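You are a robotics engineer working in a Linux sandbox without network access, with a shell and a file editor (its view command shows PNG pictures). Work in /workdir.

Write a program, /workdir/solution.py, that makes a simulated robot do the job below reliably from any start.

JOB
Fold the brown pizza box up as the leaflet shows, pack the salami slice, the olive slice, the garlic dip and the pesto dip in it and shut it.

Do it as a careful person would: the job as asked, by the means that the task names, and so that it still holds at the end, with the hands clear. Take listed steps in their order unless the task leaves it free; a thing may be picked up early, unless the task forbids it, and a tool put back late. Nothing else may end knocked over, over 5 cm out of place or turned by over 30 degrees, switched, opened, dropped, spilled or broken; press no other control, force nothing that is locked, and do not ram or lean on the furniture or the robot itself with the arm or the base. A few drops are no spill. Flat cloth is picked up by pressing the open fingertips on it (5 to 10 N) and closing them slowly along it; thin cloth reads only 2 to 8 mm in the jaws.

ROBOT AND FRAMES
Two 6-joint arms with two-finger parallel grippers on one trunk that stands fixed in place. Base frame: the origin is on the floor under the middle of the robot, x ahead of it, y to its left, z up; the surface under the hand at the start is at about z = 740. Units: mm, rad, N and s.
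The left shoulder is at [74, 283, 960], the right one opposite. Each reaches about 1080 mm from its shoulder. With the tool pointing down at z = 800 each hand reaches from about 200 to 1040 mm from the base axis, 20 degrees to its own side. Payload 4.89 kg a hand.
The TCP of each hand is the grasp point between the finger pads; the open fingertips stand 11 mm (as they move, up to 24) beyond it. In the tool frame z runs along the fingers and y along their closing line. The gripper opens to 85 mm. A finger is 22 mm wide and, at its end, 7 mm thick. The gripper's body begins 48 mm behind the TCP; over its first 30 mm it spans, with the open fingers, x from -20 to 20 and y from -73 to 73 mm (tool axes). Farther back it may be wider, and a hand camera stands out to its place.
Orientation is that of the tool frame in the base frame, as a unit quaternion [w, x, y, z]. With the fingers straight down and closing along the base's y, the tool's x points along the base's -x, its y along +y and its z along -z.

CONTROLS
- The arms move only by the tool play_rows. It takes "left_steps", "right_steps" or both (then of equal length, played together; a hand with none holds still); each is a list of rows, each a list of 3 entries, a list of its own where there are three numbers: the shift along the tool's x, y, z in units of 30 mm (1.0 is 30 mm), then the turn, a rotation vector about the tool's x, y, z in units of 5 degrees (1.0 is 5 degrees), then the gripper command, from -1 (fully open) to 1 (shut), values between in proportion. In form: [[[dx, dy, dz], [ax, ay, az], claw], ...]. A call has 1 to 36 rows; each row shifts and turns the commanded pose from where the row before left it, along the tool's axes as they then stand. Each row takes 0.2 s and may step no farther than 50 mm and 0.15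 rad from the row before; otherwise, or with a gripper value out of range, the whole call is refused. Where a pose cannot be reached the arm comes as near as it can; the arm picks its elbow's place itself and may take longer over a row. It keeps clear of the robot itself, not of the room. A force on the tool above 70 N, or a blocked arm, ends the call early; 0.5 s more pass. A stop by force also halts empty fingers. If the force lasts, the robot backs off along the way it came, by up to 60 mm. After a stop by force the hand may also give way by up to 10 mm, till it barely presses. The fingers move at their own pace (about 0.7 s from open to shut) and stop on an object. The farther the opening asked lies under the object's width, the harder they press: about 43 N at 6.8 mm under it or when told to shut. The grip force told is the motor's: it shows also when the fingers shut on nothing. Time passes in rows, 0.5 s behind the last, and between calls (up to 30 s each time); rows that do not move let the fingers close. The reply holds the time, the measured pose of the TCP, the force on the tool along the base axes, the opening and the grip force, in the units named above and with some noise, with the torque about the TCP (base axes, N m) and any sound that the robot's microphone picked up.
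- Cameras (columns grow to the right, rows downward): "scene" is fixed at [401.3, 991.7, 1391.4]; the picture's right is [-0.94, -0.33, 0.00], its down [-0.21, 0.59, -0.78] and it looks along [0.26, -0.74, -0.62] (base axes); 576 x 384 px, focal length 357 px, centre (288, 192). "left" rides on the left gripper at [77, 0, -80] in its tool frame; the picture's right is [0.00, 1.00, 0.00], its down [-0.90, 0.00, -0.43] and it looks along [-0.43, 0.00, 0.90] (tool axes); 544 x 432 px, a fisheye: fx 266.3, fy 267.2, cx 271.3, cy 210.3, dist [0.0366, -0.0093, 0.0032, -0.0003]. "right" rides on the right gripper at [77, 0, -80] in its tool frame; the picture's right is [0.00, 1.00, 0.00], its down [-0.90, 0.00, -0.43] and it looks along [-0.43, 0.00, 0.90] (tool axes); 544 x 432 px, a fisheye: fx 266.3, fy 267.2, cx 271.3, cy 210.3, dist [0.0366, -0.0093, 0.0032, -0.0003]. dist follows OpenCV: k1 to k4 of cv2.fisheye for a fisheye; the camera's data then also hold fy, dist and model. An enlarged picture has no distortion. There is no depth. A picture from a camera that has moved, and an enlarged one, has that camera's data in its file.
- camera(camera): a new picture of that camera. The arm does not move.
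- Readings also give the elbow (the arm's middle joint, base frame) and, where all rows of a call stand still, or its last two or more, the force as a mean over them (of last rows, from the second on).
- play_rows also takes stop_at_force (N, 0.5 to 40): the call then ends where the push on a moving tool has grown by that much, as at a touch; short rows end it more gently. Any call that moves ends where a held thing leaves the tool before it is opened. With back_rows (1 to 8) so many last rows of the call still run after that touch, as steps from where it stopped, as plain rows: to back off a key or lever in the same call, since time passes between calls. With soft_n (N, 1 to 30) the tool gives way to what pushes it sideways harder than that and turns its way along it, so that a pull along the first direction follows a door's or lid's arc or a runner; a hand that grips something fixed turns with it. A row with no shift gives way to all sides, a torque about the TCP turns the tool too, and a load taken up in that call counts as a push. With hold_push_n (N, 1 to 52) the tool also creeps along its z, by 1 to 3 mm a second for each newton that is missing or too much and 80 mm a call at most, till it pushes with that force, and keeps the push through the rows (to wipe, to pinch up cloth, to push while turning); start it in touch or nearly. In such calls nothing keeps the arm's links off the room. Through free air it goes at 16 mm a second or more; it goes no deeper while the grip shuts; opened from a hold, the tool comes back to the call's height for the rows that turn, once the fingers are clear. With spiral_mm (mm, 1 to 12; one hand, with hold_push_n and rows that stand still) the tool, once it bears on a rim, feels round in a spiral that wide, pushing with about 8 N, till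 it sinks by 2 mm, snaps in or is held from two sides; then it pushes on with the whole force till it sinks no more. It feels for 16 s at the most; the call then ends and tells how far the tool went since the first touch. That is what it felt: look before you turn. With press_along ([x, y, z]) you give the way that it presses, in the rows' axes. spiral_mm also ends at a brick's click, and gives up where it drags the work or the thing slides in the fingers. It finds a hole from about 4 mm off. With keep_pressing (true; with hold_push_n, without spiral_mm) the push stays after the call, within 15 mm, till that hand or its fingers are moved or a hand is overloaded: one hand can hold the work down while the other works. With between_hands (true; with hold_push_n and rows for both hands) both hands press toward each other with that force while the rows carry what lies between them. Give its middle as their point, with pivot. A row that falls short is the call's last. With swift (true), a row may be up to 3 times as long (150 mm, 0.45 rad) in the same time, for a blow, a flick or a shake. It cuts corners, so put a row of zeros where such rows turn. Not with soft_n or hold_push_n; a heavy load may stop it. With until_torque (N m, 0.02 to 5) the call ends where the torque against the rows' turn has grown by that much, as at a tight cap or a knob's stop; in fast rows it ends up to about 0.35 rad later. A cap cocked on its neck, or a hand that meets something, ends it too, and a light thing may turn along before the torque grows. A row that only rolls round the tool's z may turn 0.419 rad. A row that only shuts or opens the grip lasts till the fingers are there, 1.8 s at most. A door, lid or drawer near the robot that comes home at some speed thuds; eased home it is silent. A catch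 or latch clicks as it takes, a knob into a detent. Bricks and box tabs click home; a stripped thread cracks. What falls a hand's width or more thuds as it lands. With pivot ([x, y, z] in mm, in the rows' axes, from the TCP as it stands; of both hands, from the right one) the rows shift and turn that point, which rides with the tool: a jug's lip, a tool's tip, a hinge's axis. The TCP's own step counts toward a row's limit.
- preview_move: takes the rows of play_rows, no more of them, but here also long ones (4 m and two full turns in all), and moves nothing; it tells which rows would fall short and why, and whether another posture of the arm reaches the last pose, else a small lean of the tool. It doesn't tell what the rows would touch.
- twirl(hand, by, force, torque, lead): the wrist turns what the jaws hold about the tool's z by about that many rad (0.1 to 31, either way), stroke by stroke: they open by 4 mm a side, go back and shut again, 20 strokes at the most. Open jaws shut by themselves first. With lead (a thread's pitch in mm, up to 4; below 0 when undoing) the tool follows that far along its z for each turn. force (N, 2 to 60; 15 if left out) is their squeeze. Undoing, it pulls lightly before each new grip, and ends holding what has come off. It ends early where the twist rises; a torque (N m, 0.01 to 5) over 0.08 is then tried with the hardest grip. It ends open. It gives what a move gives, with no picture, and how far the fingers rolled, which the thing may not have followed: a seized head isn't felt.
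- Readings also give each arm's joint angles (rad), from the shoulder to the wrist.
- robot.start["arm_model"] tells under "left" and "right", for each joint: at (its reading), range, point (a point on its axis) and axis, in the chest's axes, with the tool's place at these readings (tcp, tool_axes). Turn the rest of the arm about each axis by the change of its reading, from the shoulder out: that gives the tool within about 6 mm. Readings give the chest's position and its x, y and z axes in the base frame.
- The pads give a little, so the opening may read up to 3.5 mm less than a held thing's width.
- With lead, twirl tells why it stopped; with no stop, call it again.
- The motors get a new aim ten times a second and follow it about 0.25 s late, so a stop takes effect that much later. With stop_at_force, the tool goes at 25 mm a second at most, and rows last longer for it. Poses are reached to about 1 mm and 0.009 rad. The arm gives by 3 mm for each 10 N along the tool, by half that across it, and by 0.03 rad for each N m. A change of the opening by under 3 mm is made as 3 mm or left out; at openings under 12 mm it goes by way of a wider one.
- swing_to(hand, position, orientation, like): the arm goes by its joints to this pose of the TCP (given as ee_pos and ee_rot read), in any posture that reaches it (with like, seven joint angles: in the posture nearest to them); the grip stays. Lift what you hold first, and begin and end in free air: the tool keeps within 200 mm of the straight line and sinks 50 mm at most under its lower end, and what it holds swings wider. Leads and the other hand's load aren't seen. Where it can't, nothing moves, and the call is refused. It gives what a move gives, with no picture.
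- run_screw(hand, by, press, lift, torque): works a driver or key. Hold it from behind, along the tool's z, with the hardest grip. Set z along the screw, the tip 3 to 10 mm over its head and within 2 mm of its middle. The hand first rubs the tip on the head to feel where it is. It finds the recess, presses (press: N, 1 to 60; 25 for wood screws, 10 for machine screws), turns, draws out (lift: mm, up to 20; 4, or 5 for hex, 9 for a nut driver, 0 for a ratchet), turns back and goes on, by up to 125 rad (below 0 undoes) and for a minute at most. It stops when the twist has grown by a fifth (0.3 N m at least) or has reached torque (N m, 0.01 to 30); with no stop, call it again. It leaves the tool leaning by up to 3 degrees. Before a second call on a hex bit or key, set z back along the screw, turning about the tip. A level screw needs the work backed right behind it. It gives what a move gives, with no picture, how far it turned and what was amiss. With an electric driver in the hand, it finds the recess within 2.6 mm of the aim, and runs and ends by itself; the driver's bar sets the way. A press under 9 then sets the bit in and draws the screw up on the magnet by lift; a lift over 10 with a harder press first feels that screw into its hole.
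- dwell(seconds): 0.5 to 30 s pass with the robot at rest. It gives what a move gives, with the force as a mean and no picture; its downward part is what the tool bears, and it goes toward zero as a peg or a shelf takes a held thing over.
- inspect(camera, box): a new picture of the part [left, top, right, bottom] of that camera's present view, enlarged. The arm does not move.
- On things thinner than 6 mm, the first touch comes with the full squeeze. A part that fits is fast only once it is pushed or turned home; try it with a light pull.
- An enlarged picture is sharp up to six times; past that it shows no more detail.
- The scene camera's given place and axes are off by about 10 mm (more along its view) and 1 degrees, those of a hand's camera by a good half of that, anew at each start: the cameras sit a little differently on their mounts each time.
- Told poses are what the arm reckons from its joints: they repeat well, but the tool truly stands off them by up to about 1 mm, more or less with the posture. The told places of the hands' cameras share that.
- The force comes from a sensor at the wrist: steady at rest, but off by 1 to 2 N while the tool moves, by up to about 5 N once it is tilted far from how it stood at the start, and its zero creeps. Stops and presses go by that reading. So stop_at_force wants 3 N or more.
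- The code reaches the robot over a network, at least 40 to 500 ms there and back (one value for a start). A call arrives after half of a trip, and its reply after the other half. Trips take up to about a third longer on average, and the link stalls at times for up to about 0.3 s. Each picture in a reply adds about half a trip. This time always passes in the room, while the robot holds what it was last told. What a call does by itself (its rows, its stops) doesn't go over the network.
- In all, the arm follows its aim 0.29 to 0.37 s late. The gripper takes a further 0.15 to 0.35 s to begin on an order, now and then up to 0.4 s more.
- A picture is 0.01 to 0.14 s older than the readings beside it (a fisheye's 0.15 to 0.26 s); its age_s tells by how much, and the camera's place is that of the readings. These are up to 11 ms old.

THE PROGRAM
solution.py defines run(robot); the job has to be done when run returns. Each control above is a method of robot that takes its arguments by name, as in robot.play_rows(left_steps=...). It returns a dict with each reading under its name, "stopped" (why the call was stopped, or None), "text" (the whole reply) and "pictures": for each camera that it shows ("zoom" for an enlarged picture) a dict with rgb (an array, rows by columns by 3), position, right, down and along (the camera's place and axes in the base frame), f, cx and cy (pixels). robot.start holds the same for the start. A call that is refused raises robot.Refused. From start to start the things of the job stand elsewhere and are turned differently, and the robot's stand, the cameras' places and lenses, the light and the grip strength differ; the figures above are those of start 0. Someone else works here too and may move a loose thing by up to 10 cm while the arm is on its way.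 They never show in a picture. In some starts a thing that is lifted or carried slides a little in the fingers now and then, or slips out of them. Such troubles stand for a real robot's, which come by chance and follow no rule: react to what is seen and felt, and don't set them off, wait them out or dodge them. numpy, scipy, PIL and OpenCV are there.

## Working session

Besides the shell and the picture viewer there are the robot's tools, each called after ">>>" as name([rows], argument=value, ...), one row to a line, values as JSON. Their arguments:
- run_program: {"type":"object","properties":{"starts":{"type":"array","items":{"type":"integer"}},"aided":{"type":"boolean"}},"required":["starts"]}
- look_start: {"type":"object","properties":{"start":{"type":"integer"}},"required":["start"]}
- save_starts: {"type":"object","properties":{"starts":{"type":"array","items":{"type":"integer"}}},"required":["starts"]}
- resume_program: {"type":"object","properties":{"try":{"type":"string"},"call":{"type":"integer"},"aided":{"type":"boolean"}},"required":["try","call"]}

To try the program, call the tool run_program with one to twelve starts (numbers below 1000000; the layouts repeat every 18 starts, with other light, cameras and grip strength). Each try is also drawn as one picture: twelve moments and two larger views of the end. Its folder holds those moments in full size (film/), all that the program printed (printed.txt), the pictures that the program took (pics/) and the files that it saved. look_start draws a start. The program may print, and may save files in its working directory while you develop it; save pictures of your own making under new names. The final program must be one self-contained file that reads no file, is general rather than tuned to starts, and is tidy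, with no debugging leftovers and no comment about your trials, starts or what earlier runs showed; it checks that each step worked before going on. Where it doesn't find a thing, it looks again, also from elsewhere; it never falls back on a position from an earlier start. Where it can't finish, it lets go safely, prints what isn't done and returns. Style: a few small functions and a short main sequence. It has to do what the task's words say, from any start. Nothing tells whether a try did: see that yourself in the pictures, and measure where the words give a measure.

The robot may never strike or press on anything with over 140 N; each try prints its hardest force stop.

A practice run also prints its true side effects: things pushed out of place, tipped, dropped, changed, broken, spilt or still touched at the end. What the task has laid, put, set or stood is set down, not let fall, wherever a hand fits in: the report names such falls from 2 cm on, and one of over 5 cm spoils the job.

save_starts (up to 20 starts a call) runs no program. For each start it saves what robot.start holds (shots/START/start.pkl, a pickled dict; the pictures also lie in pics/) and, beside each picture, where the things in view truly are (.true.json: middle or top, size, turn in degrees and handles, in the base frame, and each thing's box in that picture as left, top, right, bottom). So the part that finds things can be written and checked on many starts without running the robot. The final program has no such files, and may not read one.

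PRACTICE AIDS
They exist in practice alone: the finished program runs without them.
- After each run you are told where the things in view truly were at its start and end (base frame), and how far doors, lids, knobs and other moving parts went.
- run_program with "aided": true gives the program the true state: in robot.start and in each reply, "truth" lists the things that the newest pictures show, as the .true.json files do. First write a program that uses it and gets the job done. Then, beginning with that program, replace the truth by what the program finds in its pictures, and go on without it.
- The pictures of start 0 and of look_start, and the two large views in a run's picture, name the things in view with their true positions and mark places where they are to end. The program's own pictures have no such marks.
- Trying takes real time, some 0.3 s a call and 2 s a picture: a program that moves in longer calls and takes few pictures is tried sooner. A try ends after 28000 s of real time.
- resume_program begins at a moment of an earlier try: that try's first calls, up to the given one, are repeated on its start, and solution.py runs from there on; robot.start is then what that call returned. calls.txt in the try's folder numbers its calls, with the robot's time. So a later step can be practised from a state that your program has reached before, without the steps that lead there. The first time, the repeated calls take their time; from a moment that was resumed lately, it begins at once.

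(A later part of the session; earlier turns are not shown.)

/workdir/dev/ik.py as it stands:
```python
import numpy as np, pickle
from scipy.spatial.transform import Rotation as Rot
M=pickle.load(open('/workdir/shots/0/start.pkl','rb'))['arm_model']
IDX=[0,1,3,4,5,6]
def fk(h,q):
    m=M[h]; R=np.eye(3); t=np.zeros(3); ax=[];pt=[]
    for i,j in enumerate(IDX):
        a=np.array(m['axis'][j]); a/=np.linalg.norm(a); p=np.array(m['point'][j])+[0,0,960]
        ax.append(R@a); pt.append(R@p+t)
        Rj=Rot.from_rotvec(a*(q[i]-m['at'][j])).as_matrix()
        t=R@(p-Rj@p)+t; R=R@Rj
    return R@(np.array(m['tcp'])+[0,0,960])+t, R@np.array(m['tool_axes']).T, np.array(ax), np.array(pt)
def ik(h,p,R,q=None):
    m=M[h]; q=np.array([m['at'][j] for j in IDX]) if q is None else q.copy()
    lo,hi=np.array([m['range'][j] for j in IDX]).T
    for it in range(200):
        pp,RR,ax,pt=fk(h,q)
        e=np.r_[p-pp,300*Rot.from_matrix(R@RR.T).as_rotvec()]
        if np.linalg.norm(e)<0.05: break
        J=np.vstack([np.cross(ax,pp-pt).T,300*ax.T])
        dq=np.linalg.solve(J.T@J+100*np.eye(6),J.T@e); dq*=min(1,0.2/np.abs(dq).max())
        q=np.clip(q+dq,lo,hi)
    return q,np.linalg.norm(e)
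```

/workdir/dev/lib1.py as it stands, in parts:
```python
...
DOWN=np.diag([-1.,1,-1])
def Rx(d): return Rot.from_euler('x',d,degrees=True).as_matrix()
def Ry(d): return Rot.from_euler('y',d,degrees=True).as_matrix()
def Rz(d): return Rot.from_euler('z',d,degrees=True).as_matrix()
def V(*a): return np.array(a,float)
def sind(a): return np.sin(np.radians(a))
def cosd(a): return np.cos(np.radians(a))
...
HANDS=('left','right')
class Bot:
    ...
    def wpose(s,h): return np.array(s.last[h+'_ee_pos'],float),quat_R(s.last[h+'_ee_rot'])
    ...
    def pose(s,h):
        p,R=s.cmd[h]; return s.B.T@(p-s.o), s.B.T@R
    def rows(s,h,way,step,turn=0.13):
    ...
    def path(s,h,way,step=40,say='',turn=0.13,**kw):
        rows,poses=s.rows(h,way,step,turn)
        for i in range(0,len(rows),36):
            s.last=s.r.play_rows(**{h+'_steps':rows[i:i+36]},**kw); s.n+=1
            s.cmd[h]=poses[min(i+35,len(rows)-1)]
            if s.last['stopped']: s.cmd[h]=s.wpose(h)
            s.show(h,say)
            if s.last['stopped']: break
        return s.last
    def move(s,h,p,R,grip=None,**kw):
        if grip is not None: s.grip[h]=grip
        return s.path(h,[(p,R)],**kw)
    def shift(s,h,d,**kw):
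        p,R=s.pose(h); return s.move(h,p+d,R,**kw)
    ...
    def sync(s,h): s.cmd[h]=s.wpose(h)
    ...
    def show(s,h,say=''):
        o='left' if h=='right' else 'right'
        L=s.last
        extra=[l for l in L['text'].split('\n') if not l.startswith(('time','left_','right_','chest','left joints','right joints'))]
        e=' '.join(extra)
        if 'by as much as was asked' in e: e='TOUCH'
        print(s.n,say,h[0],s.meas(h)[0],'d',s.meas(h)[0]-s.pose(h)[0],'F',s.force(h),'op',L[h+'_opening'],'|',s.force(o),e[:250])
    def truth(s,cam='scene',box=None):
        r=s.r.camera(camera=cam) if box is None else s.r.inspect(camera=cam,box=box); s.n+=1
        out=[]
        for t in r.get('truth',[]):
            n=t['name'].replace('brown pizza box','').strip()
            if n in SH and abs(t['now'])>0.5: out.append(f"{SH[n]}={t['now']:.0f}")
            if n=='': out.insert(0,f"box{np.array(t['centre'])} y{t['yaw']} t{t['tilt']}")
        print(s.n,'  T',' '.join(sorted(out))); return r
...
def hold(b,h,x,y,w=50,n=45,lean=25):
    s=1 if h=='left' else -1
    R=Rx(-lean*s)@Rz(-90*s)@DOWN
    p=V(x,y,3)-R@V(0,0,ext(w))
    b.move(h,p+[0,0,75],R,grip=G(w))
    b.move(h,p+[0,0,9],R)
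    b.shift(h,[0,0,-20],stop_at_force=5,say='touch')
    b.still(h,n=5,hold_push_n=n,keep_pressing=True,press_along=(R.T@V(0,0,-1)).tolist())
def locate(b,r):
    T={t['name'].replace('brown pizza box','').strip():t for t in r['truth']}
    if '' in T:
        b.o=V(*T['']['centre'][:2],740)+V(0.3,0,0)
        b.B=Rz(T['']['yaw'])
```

View /workdir/dev/m.png

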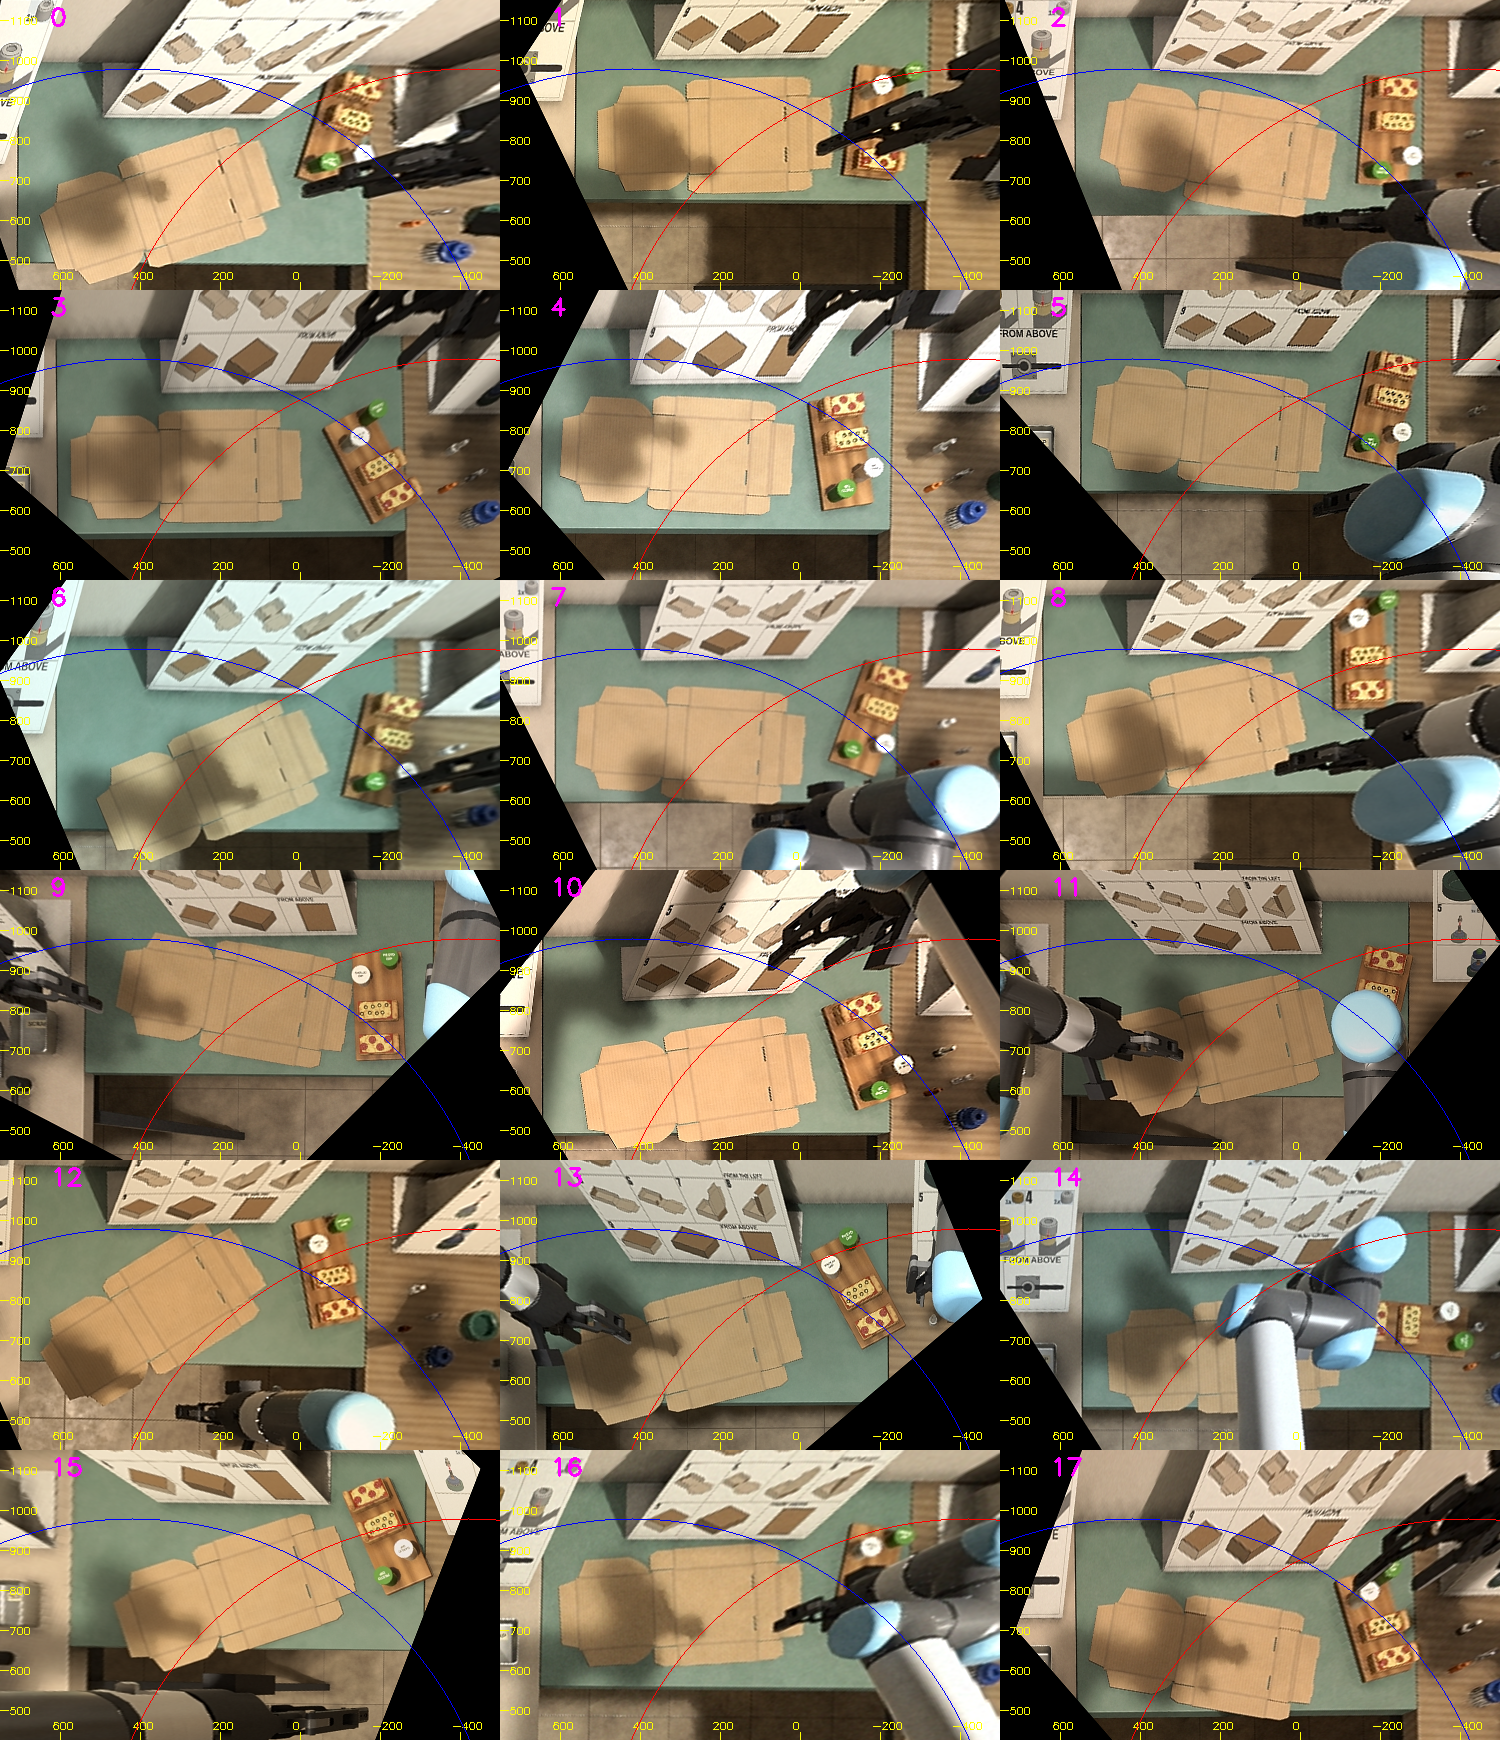

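```bash
cd /workdir
python3 - <<'E'
s=open('dev/lib1.py').read()
s=s.replace("""            if s.last['stopped']: s.cmd[h]=s.wpose(h)
""","""            if s.last['stopped'] or 'out of reach' in s.last['text']: s.cmd[h]=s.wpose(h)
""")
s=s.replace("""    def move(s,h,p,R,grip=None,**kw):""","""    def both(s,L,Rr,say='',**kw):
        a,pa=s.rows('left',L,1e9,1e9); c,pc=s.rows('right',Rr,1e9,1e9)
        s.last=s.r.play_rows(left_steps=a,right_steps=c,**kw); s.n+=1
        s.cmd={'left':pa[-1],'right':pc[-1]}
        if s.last['stopped']: s.sync('left'); s.sync('right')
        s.show('left',say); return s.last
    def move(s,h,p,R,grip=None,**kw):""")
s=s.replace("""        b.o=V(*T['']['centre'][:2],740)+V(0.3,0,0)
        b.B=Rz(T['']['yaw'])""","""        M={'':(0,0),'front wall':(0,-96.5),'back wall':(0,96.5),'left side':(-91.5,-0.5),'right side':(91.5,-0.5)}
        yaw=T['']['yaw']
        if 'lid' in T and abs(T.get('back wall',{'now':0})['now'])<3: M['lid']=(0,146.5)
        if 'lid flap' in T and abs(T.get('back wall',{'now':0})['now'])<3: M['lid flap']=(0,329.5)
        A=np.array([M[k] for k in M if k in T],float); P=np.array([T[k].get('pivot',T[k]['centre'])[:2] for k in M if k in T])
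        if len(A)>2:
            a=(A-A.mean(0))@[1,1j]; p=(P-P.mean(0))@[1,1j]; yaw=np.degrees(np.angle((p*a.conj()).sum()))
        b.B=Rz(yaw); b.o=V(*(P.mean(0)-b.B[:2,:2]@A.mean(0)),740)
        print('   at',b.o,round(yaw,2))""")
open('dev/lib1.py','w').write(s)
E
cat >> dev/lib1.py <<'E'
def drag(b,to,yaw):
    Rs={'left':Rx(-10)@Rz(-90)@DOWN,'right':Rx(28)@Rz(90)@DOWN}
    P={'left':V(30,200,3),'right':V(-30,-160,3)}
    for h in HANDS:
        P[h]=P[h]-Rs[h]@V(0,0,24.4)
        b.move(h,P[h]+[0,0,80],Rs[h],grip=1); b.move(h,P[h]+[0,0,10],Rs[h])
        b.shift(h,[0,0,-20],stop_at_force=3,say='touch')
    P={h:b.pose(h)[0]-[0,0,2] for h in HANDS}
    d=b.B.T@(V(*to,740)-b.o); a=yaw-np.degrees(np.arctan2(b.B[1,0],b.B[0,0]))
    ways={h:[(Rz(a*t)@P[h]+d*t,Rz(a*t)@Rs[h]) for t in np.linspace(0,1,14)] for h in HANDS}
    b.both(ways['left'],ways['right'],say='drag')
    b.both(*[[(ways[h][-1][0]+[0,0,z],ways[h][-1][1]) for z in (10,40,80)] for h in HANDS],say='up')
E
cat dev/lib1.py > solution.py; cat >> solution.py <<'E'
def side(b,s,Y=15):
    RR=Ry(4*s)@Rz(-90)@DOWN
    off=Ry(4*s)@V(42.5*s,0,-11)
    def tip(a,r): return V(s*(91.5+r*cosd(a)),Y,r*sind(a))-off
    b.move('left',tip(0,53)+[0,0,70],RR,grip=-1)
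    b.move('left',tip(0,53)+[0,0,7],RR)
    b.shift('left',[0,0,-9],stop_at_force=3,say='touch')
    z=b.pose('left')[0][2]-1.5
    way=[(V(tip(0,r)[0],Y,z),RR) for r in (49,46,43,42.5)]
    way+=[(tip(a,np.interp(a,[0,30,60,90],[42.5,42.5,42,40])),RR) for a in (3,7,12,18,25,32,40,50,60,70,80,90)]
    b.path('left',way,say='up')
    def over(a0,a1,a2,wait=0):
        b.path('left',[(tip(a,40),RR) for a in np.linspace(a0,a1,8)],say=f'arc{a1}')
        b.truth('right')
        while wait>0: b.last=b.r.dwell(seconds=min(30,wait)); b.show('left'); wait-=30
        b.path('left',[(tip(a,40),RR) for a in np.linspace(a1,a2,8)],say='back')
        b.truth('right')
    return over
def run(robot):
    b=Bot(robot,[814,304,740],33)
    drag(b,(775,250),0)
    b.move('left',[0,60,200],DOWN); locate(b,b.truth('left'))
    hold(b,'right',0,-35,w=30)
    over=side(b,1)
    over(90,90,25)
    over(25,135,45)
    over(45,135,45,10)
    over(45,135,55,30)
    over(55,135,60,60)
    b.last=robot.dwell(seconds=30); b.truth('right')
    over(60,155,60)
E
```

```text
(no output)
```

>>> run_program(starts=[12], aided=true)

```text
start 12: the program crashed; ended at 11 s after 7 calls; force stops 0; side effects: pizza box lid is still touched; picture: runs/014_start12/film.png
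truly, at the start (base frame, mm): brown pizza box middle [814.0, 304.0, 741.0], turned 33.0 degrees; salami slice middle [791.0, -80.0, 760.0], turned -78.0 degrees; brown pizza box inside top [813.0, 306.0, 743.0], turned 33.0 degrees; olive slice middle [871.0, -64.0, 760.0], turned -78.0 degrees; garlic dip middle [946.0, -13.0, 763.0], turned -78.0 degrees; pesto dip middle [999.0, -74.0, 763.0], turned -78.0 degrees; brown pizza box left lid wing middle [593.0, 449.0, 741.0], turned to 0.0 degrees (shut 90.0, open 0.0); bristle head middle [678.0, -325.0, 759.0], turned -90.0 degrees; soap valve middle [748.0, -255.0, 752.0], turned -90.0 degrees; brown pizza box left back ear middle [651.0, 343.0, 741.0], turned to 0.0 degrees (shut 90.0, open 0.0); pump spring middle [778.0, -325.0, 753.0], turned -90.0 degrees; brown pizza box lid middle [685.0, 504.0, 741.0], turned to -0.0 degrees (shut 90.0, open 0.0); brown pizza box back wall middle [748.0, 407.0, 741.0], turned to -0.0 degrees (shut 90.0, open 0.0); pump piston middle [848.0, -280.0, 754.0], turned -90.0 degrees; brown pizza box left side middle [716.0, 241.0, 741.0], turned to 0.0 degrees (shut 90.0, open 0.0); brown pizza box lid flap middle [624.0, 598.0, 741.0], turned to 0.0 degrees (shut 90.0, open 0.0)
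truly, at the end (base frame, mm): brown pizza box middle [815.0, 304.0, 741.0], turned 33.0 degrees; salami slice middle [791.0, -80.0, 760.0], turned -78.0 degrees; brown pizza box inside top [814.0, 306.0, 743.0], turned 33.0 degrees; olive slice middle [871.0, -64.0, 760.0], turned -78.0 degrees; garlic dip middle [946.0, -13.0, 763.0], turned -78.0 degrees; pesto dip middle [999.0, -74.0, 763.0], turned -78.0 degrees; brown pizza box lid middle [685.0, 504.0, 741.0], turned to 0.0 degrees (shut 90.0, open 0.0); brown pizza box right lid wing middle [773.0, 565.0, 742.0], turned to 0.0 degrees (shut 90.0, open 0.0); brown pizza box back wall middle [749.0, 406.0, 741.0], turned to -0.0 degrees (shut 90.0, open 0.0); brown pizza box right back ear middle [847.0, 469.0, 742.0], turned to 0.0 degrees (shut 90.0, open 0.0); brown pizza box left front ear middle [783.0, 138.0, 742.0], turned to 0.0 degrees (shut 90.0, open 0.0); brown pizza box left lid wing middle [594.0, 449.0, 741.0], turned to 0.0 degrees (shut 90.0, open 0.0); brown pizza box inner wall middle [911.0, 155.0, 742.0], turned to 0.0 degrees (shut 90.0, open 0.0); brown pizza box wall top middle [896.0, 178.0, 742.0], turned to 0.0 degrees (shut 90.0, open 0.0); brown pizza box lid flap middle [625.0, 598.0, 742.0], turned to 0.0 degrees (shut 90.0, open 0.0); brown pizza box front wall middle [881.0, 202.0, 741.0], turned to 0.0 degrees (shut 90.0, open 0.0)
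truly, parts that move: brown pizza box left lid wing turns from 90 (shut) to 0 (open) degrees: 0 at the start, 0 to 0 on the way, 0 at the end; brown pizza box left back ear turns from 90 (shut) to 0 (open) degrees: 0 at the start, 0 to 0 on the way, -0 at the end; brown pizza box lid turns from 90 (shut) to 0 (open) degrees: -0 at the start, -0 to -0 on the way, 0 at the end; brown pizza box back wall turns from 90 (shut) to 0 (open) degrees: -0 at the start, -0 to -0 on the way, -0 at the end; brown pizza box left side turns from 90 (shut) to 0 (open) degrees: 0 at the start, 0 to 0 on the way, -0 at the end; brown pizza box lid flap turns from 90 (shut) to 0 (open) degrees: 0 at the start, 0 to 0 on the way, 0 at the end; brown pizza box right lid wing turns from 90 (shut) to 0 (open) degrees: 0 at the start, 0 to 0 on the way, 0 at the end; brown pizza box right back ear turns from 90 (shut) to 0 (open) degrees: 0 at the start, 0 to 0 on the way, 0 at the end
1  l [ 30.2 204.3 106.5] d [ 0.2  0.1 -0.5] F [-0.1 -0.5 -0.3] op 0.0 | [ 0.3 -0.4  0.2] 
2  l [ 30.4 204.3  37.2] d [0.4 0.1 0.2] F [ 0.2 -0.7  0.3] op 0.0 | [ 0.4 -0.7  0.5] 
3 touch l [ 30.3 204.5  27.9] d [0. 0. 0.] F [ 0.2 -0.8  1.2] op 0.0 | [ 0.5 -0.3  0.6] TOUCH
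4  r [ -96.6 -198.2  130.8] d [0. 0. 0.] F [0. 0. 0.] op 0.0 | [ 0.2 -0.7  0.2] right hand out of reach, approached as far as the arm can: row 15 (row 15: joint 3 at its end (1 is at the shoulder); short by 23.0 mm and 0.105 rad)
5  r [ -96.  -197.4  126.6] d [0. 0. 0.] F [ 0.1 -0.4 -0.3] op 0.0 | [-0.1 -0.3  0.1] right hand out of reach, approached as far as the arm can: row 1 (row 1: joint 3 at its end (1 is at the shoulder); short by 27.0 mm and 0.087 rad)
6 touch r [ -96.  -197.5  107.4] d [-0.1 -0.1  0.8] F [ 0.3 -0.1  0.1] op 0.0 | [ 0.1 -0.4  0.5] 
Traceback (most recent call last):
  File "solution.py", line 140, in run
    drag(b,(775,250),0)
    ~~~~^^^^^^^^^^^^^^^
  File "solution.py", line 118, in drag
    b.both(ways['left'],ways['right'],say='drag')
    ~~~~~~^^^^^^^^^^^^^^^^^^^^^^^^^^^^^^^^^^^^^^^
  File "solution.py", line 50, in both
    s.last=s.r.play_rows(left_steps=a,right_steps=c,**kw); s.n+=1
           ~~~~~~~~~~~~~^^^^^^^^^^^^^^^^^^^^^^^^^^^^^^^^^
Refused: row 1 steps farther than a row can; nothing moved
```

```bash
cd /workdir; ls; cat dev/lib1.py; echo ------; diff solution.py dev/lib1.py; cat dev/ik.py
```

```text
dev
pics
runs
shots
solution.py
start0
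import numpy as np, cv2
from scipy.spatial.transform import Rotation as Rot
np.set_printoptions(precision=1,suppress=True,linewidth=200)
def quat_R(q): return Rot.from_quat([q[1],q[2],q[3],q[0]]).as_matrix()
DOWN=np.diag([-1.,1,-1])
def Rx(d): return Rot.from_euler('x',d,degrees=True).as_matrix()
def Ry(d): return Rot.from_euler('y',d,degrees=True).as_matrix()
def Rz(d): return Rot.from_euler('z',d,degrees=True).as_matrix()
def V(*a): return np.array(a,float)
def sind(a): return np.sin(np.radians(a))
def cosd(a): return np.cos(np.radians(a))
def G(mm): return float(np.clip(1-mm/42.5,-1,1))
SH={'left side':'LS','right side':'RS','left front ear':'LFE','right front ear':'RFE','left back ear':'LBE','right back ear':'RBE','front wall':'FW','wall top':'WT','inner wall':'IW','back wall':'BW','lid':'LID','left lid wing':'LW','right lid wing':'RW','lid flap':'FL'}
HANDS=('left','right')
class Bot:
    def __init__(s,robot,o=None,yaw=0):
        s.r=robot; s.last=robot.start
        s.grip={h:(1. if robot.start[h+'_opening']<2 else G(robot.start[h+'_opening'])) for h in HANDS}
        s.o=np.zeros(3) if o is None else np.array(o,float); s.B=Rz(yaw); s.n=0
        s.cmd={h:s.wpose(h) for h in HANDS}
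    def wpose(s,h): return np.array(s.last[h+'_ee_pos'],float),quat_R(s.last[h+'_ee_rot'])
    def meas(s,h):
        p,R=s.wpose(h); return s.B.T@(p-s.o), s.B.T@R
    def pose(s,h):
        p,R=s.cmd[h]; return s.B.T@(p-s.o), s.B.T@R
    def rows(s,h,way,step,turn=0.13):
        p0,R0=s.pose(h); rows=[]; poses=[]
        for w in way:
            p,R=np.array(w[0],float),w[1]
            if len(w)>2: s.grip[h]=w[2]
            rv=Rot.from_matrix(R0.T@R).as_rotvec()
            n=int(max(1,np.ceil(np.linalg.norm(p-p0)/step),np.ceil(np.linalg.norm(rv)/turn)))
            for i in range(n):
                Ri=R0@Rot.from_rotvec(rv*i/n).as_matrix()
                rows.append([(Ri.T@(p-p0)/n/30).tolist(),(np.degrees(rv)/n/5).tolist(),s.grip[h]])
                poses.append((s.o+s.B@(p0+(p-p0)*(i+1)/n),s.B@R0@Rot.from_rotvec(rv*(i+1)/n).as_matrix()))
            p0,R0=p,R
        return rows,poses
    def path(s,h,way,step=40,say='',turn=0.13,**kw):
        rows,poses=s.rows(h,way,step,turn)
        for i in range(0,len(rows),36):
            s.last=s.r.play_rows(**{h+'_steps':rows[i:i+36]},**kw); s.n+=1
            s.cmd[h]=poses[min(i+35,len(rows)-1)]
            if s.last['stopped'] or 'out of reach' in s.last['text']: s.cmd[h]=s.wpose(h)
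            s.show(h,say)
            if s.last['stopped']: break
        return s.last
    def both(s,L,Rr,say='',**kw):
        a,pa=s.rows('left',L,1e9,1e9); c,pc=s.rows('right',Rr,1e9,1e9)
        s.last=s.r.play_rows(left_steps=a,right_steps=c,**kw); s.n+=1
        s.cmd={'left':pa[-1],'right':pc[-1]}
        if s.last['stopped']: s.sync('left'); s.sync('right')
        s.show('left',say); return s.last
    def move(s,h,p,R,grip=None,**kw):
        if grip is not None: s.grip[h]=grip
        return s.path(h,[(p,R)],**kw)
    def shift(s,h,d,**kw):
        p,R=s.pose(h); return s.move(h,p+d,R,**kw)
    def still(s,h,n=3,say='',grip=None,**kw):
        if grip is not None: s.grip[h]=grip
        s.last=s.r.play_rows(**{h+'_steps':[[[0,0,0],[0,0,0],s.grip[h]]]*n},**kw); s.n+=1; s.show(h,say); return s.last
    def sync(s,h): s.cmd[h]=s.wpose(h)
    def force(s,h): return s.B.T@np.array(s.last[h+'_contact_force'])
    def show(s,h,say=''):
        o='left' if h=='right' else 'right'
        L=s.last
        extra=[l for l in L['text'].split('\n') if not l.startswith(('time','left_','right_','chest','left joints','right joints'))]
        e=' '.join(extra)
        if 'by as much as was asked' in e: e='TOUCH'
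        print(s.n,say,h[0],s.meas(h)[0],'d',s.meas(h)[0]-s.pose(h)[0],'F',s.force(h),'op',L[h+'_opening'],'|',s.force(o),e[:250])
    def truth(s,cam='scene',box=None):
        r=s.r.camera(camera=cam) if box is None else s.r.inspect(camera=cam,box=box); s.n+=1
        out=[]
        for t in r.get('truth',[]):
            n=t['name'].replace('brown pizza box','').strip()
            if n in SH and abs(t['now'])>0.5: out.append(f"{SH[n]}={t['now']:.0f}")
            if n=='': out.insert(0,f"box{np.array(t['centre'])} y{t['yaw']} t{t['tilt']}")
        print(s.n,'  T',' '.join(sorted(out))); return r
def proj(pic,P):
    d=np.asarray(P,float)-pic['position']
    x,y,z=d@pic['right'],d@pic['down'],d@pic['along']
    if pic.get('model')=='fisheye':
        r=np.hypot(x,y)+1e-9; th=np.arctan2(r,z); k=pic['dist']
        t=th*(1+k[0]*th**2+k[1]*th**4+k[2]*th**6+k[3]*th**8)
        return np.stack([pic['cx']+pic['f']*t*x/r,pic['cy']+pic['fy']*t*y/r],-1)
    return np.stack([pic['cx']+pic['f']*x/z,pic['cy']+pic['f']*y/z],-1)
def ext(w): return -32.3+np.sqrt(57**2-(w/2-5.2)**2)
def hold(b,h,x,y,w=50,n=45,lean=25):
    s=1 if h=='left' else -1
    R=Rx(-lean*s)@Rz(-90*s)@DOWN
    p=V(x,y,3)-R@V(0,0,ext(w))
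    b.move(h,p+[0,0,75],R,grip=G(w))
    b.move(h,p+[0,0,9],R)
    b.shift(h,[0,0,-20],stop_at_force=5,say='touch')
    b.still(h,n=5,hold_push_n=n,keep_pressing=True,press_along=(R.T@V(0,0,-1)).tolist())
def locate(b,r):
    T={t['name'].replace('brown pizza box','').strip():t for t in r['truth']}
    if '' in T:
        M={'':(0,0),'front wall':(0,-96.5),'back wall':(0,96.5),'left side':(-91.5,-0.5),'right side':(91.5,-0.5)}
        yaw=T['']['yaw']
        if 'lid' in T and abs(T.get('back wall',{'now':0})['now'])<3: M['lid']=(0,146.5)
        if 'lid flap' in T and abs(T.get('back wall',{'now':0})['now'])<3: M['lid flap']=(0,329.5)
        A=np.array([M[k] for k in M if k in T],float); P=np.array([T[k].get('pivot',T[k]['centre'])[:2] for k in M if k in T])
        if len(A)>2:
            a=(A-A.mean(0))@[1,1j]; p=(P-P.mean(0))@[1,1j]; yaw=np.degrees(np.angle((p*a.conj()).sum()))
        b.B=Rz(yaw); b.o=V(*(P.mean(0)-b.B[:2,:2]@A.mean(0)),740)
        print('   at',b.o,round(yaw,2))
def drag(b,to,yaw):
    Rs={'left':Rx(-10)@Rz(-90)@DOWN,'right':Rx(28)@Rz(90)@DOWN}
    P={'left':V(30,200,3),'right':V(-30,-160,3)}
    for h in HANDS:
        P[h]=P[h]-Rs[h]@V(0,0,24.4)
        b.move(h,P[h]+[0,0,80],Rs[h],grip=1); b.move(h,P[h]+[0,0,10],Rs[h])
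        b.shift(h,[0,0,-20],stop_at_force=3,say='touch')
    P={h:b.pose(h)[0]-[0,0,2] for h in HANDS}
    d=b.B.T@(V(*to,740)-b.o); a=yaw-np.degrees(np.arctan2(b.B[1,0],b.B[0,0]))
    ways={h:[(Rz(a*t)@P[h]+d*t,Rz(a*t)@Rs[h]) for t in np.linspace(0,1,14)] for h in HANDS}
    b.both(ways['left'],ways['right'],say='drag')
    b.both(*[[(ways[h][-1][0]+[0,0,z],ways[h][-1][1]) for z in (10,40,80)] for h in HANDS],say='up')
------
120,150d119
< def side(b,s,Y=15):
<     RR=Ry(4*s)@Rz(-90)@DOWN
<     off=Ry(4*s)@V(42.5*s,0,-11)
<     def tip(a,r): return V(s*(91.5+r*cosd(a)),Y,r*sind(a))-off
<     b.move('left',tip(0,53)+[0,0,70],RR,grip=-1)
<     b.move('left',tip(0,53)+[0,0,7],RR)
<     b.shift('left',[0,0,-9],stop_at_force=3,say='touch')
<     z=b.pose('left')[0][2]-1.5
<     way=[(V(tip(0,r)[0],Y,z),RR) for r in (49,46,43,42.5)]
<     way+=[(tip(a,np.interp(a,[0,30,60,90],[42.5,42.5,42,40])),RR) for a in (3,7,12,18,25,32,40,50,60,70,80,90)]
<     b.path('left',way,say='up')
<     def over(a0,a1,a2,wait=0):
<         b.path('left',[(tip(a,40),RR) for a in np.linspace(a0,a1,8)],say=f'arc{a1}')
<         b.truth('right')
<         while wait>0: b.last=b.r.dwell(seconds=min(30,wait)); b.show('left'); wait-=30
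<         b.path('left',[(tip(a,40),RR) for a in np.linspace(a1,a2,8)],say='back')
<         b.truth('right')
<     return over
< def run(robot):
<     b=Bot(robot,[814,304,740],33)
<     drag(b,(775,250),0)
<     b.move('left',[0,60,200],DOWN); locate(b,b.truth('left'))
<     hold(b,'right',0,-35,w=30)
<     over=side(b,1)
<     over(90,90,25)
<     over(25,135,45)
<     over(45,135,45,10)
<     over(45,135,55,30)
<     over(55,135,60,60)
<     b.last=robot.dwell(seconds=30); b.truth('right')
<     over(60,155,60)
import numpy as np, pickle
from scipy.spatial.transform import Rotation as Rot
M=pickle.load(open('/workdir/shots/0/start.pkl','rb'))['arm_model']
IDX=[0,1,3,4,5,6]
def fk(h,q):
    m=M[h]; R=np.eye(3); t=np.zeros(3); ax=[];pt=[]
    for i,j in enumerate(IDX):
        a=np.array(m['axis'][j]); a/=np.linalg.norm(a); p=np.array(m['point'][j])+[0,0,960]
        ax.append(R@a); pt.append(R@p+t)
        Rj=Rot.from_rotvec(a*(q[i]-m['at'][j])).as_matrix()
        t=R@(p-Rj@p)+t; R=R@Rj
    return R@(np.array(m['tcp'])+[0,0,960])+t, R@np.array(m['tool_axes']).T, np.array(ax), np.array(pt)
def ik(h,p,R,q=None):
    m=M[h]; q=np.array([m['at'][j] for j in IDX]) if q is None else q.copy()
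    lo,hi=np.array([m['range'][j] for j in IDX]).T
    for it in range(200):
        pp,RR,ax,pt=fk(h,q)
        e=np.r_[p-pp,300*Rot.from_matrix(R@RR.T).as_rotvec()]
        if np.linalg.norm(e)<0.05: break
        J=np.vstack([np.cross(ax,pp-pt).T,300*ax.T])
        dq=np.linalg.solve(J.T@J+100*np.eye(6),J.T@e); dq*=min(1,0.2/np.abs(dq).max())
        q=np.clip(q+dq,lo,hi)
    return q,np.linalg.norm(e)
```

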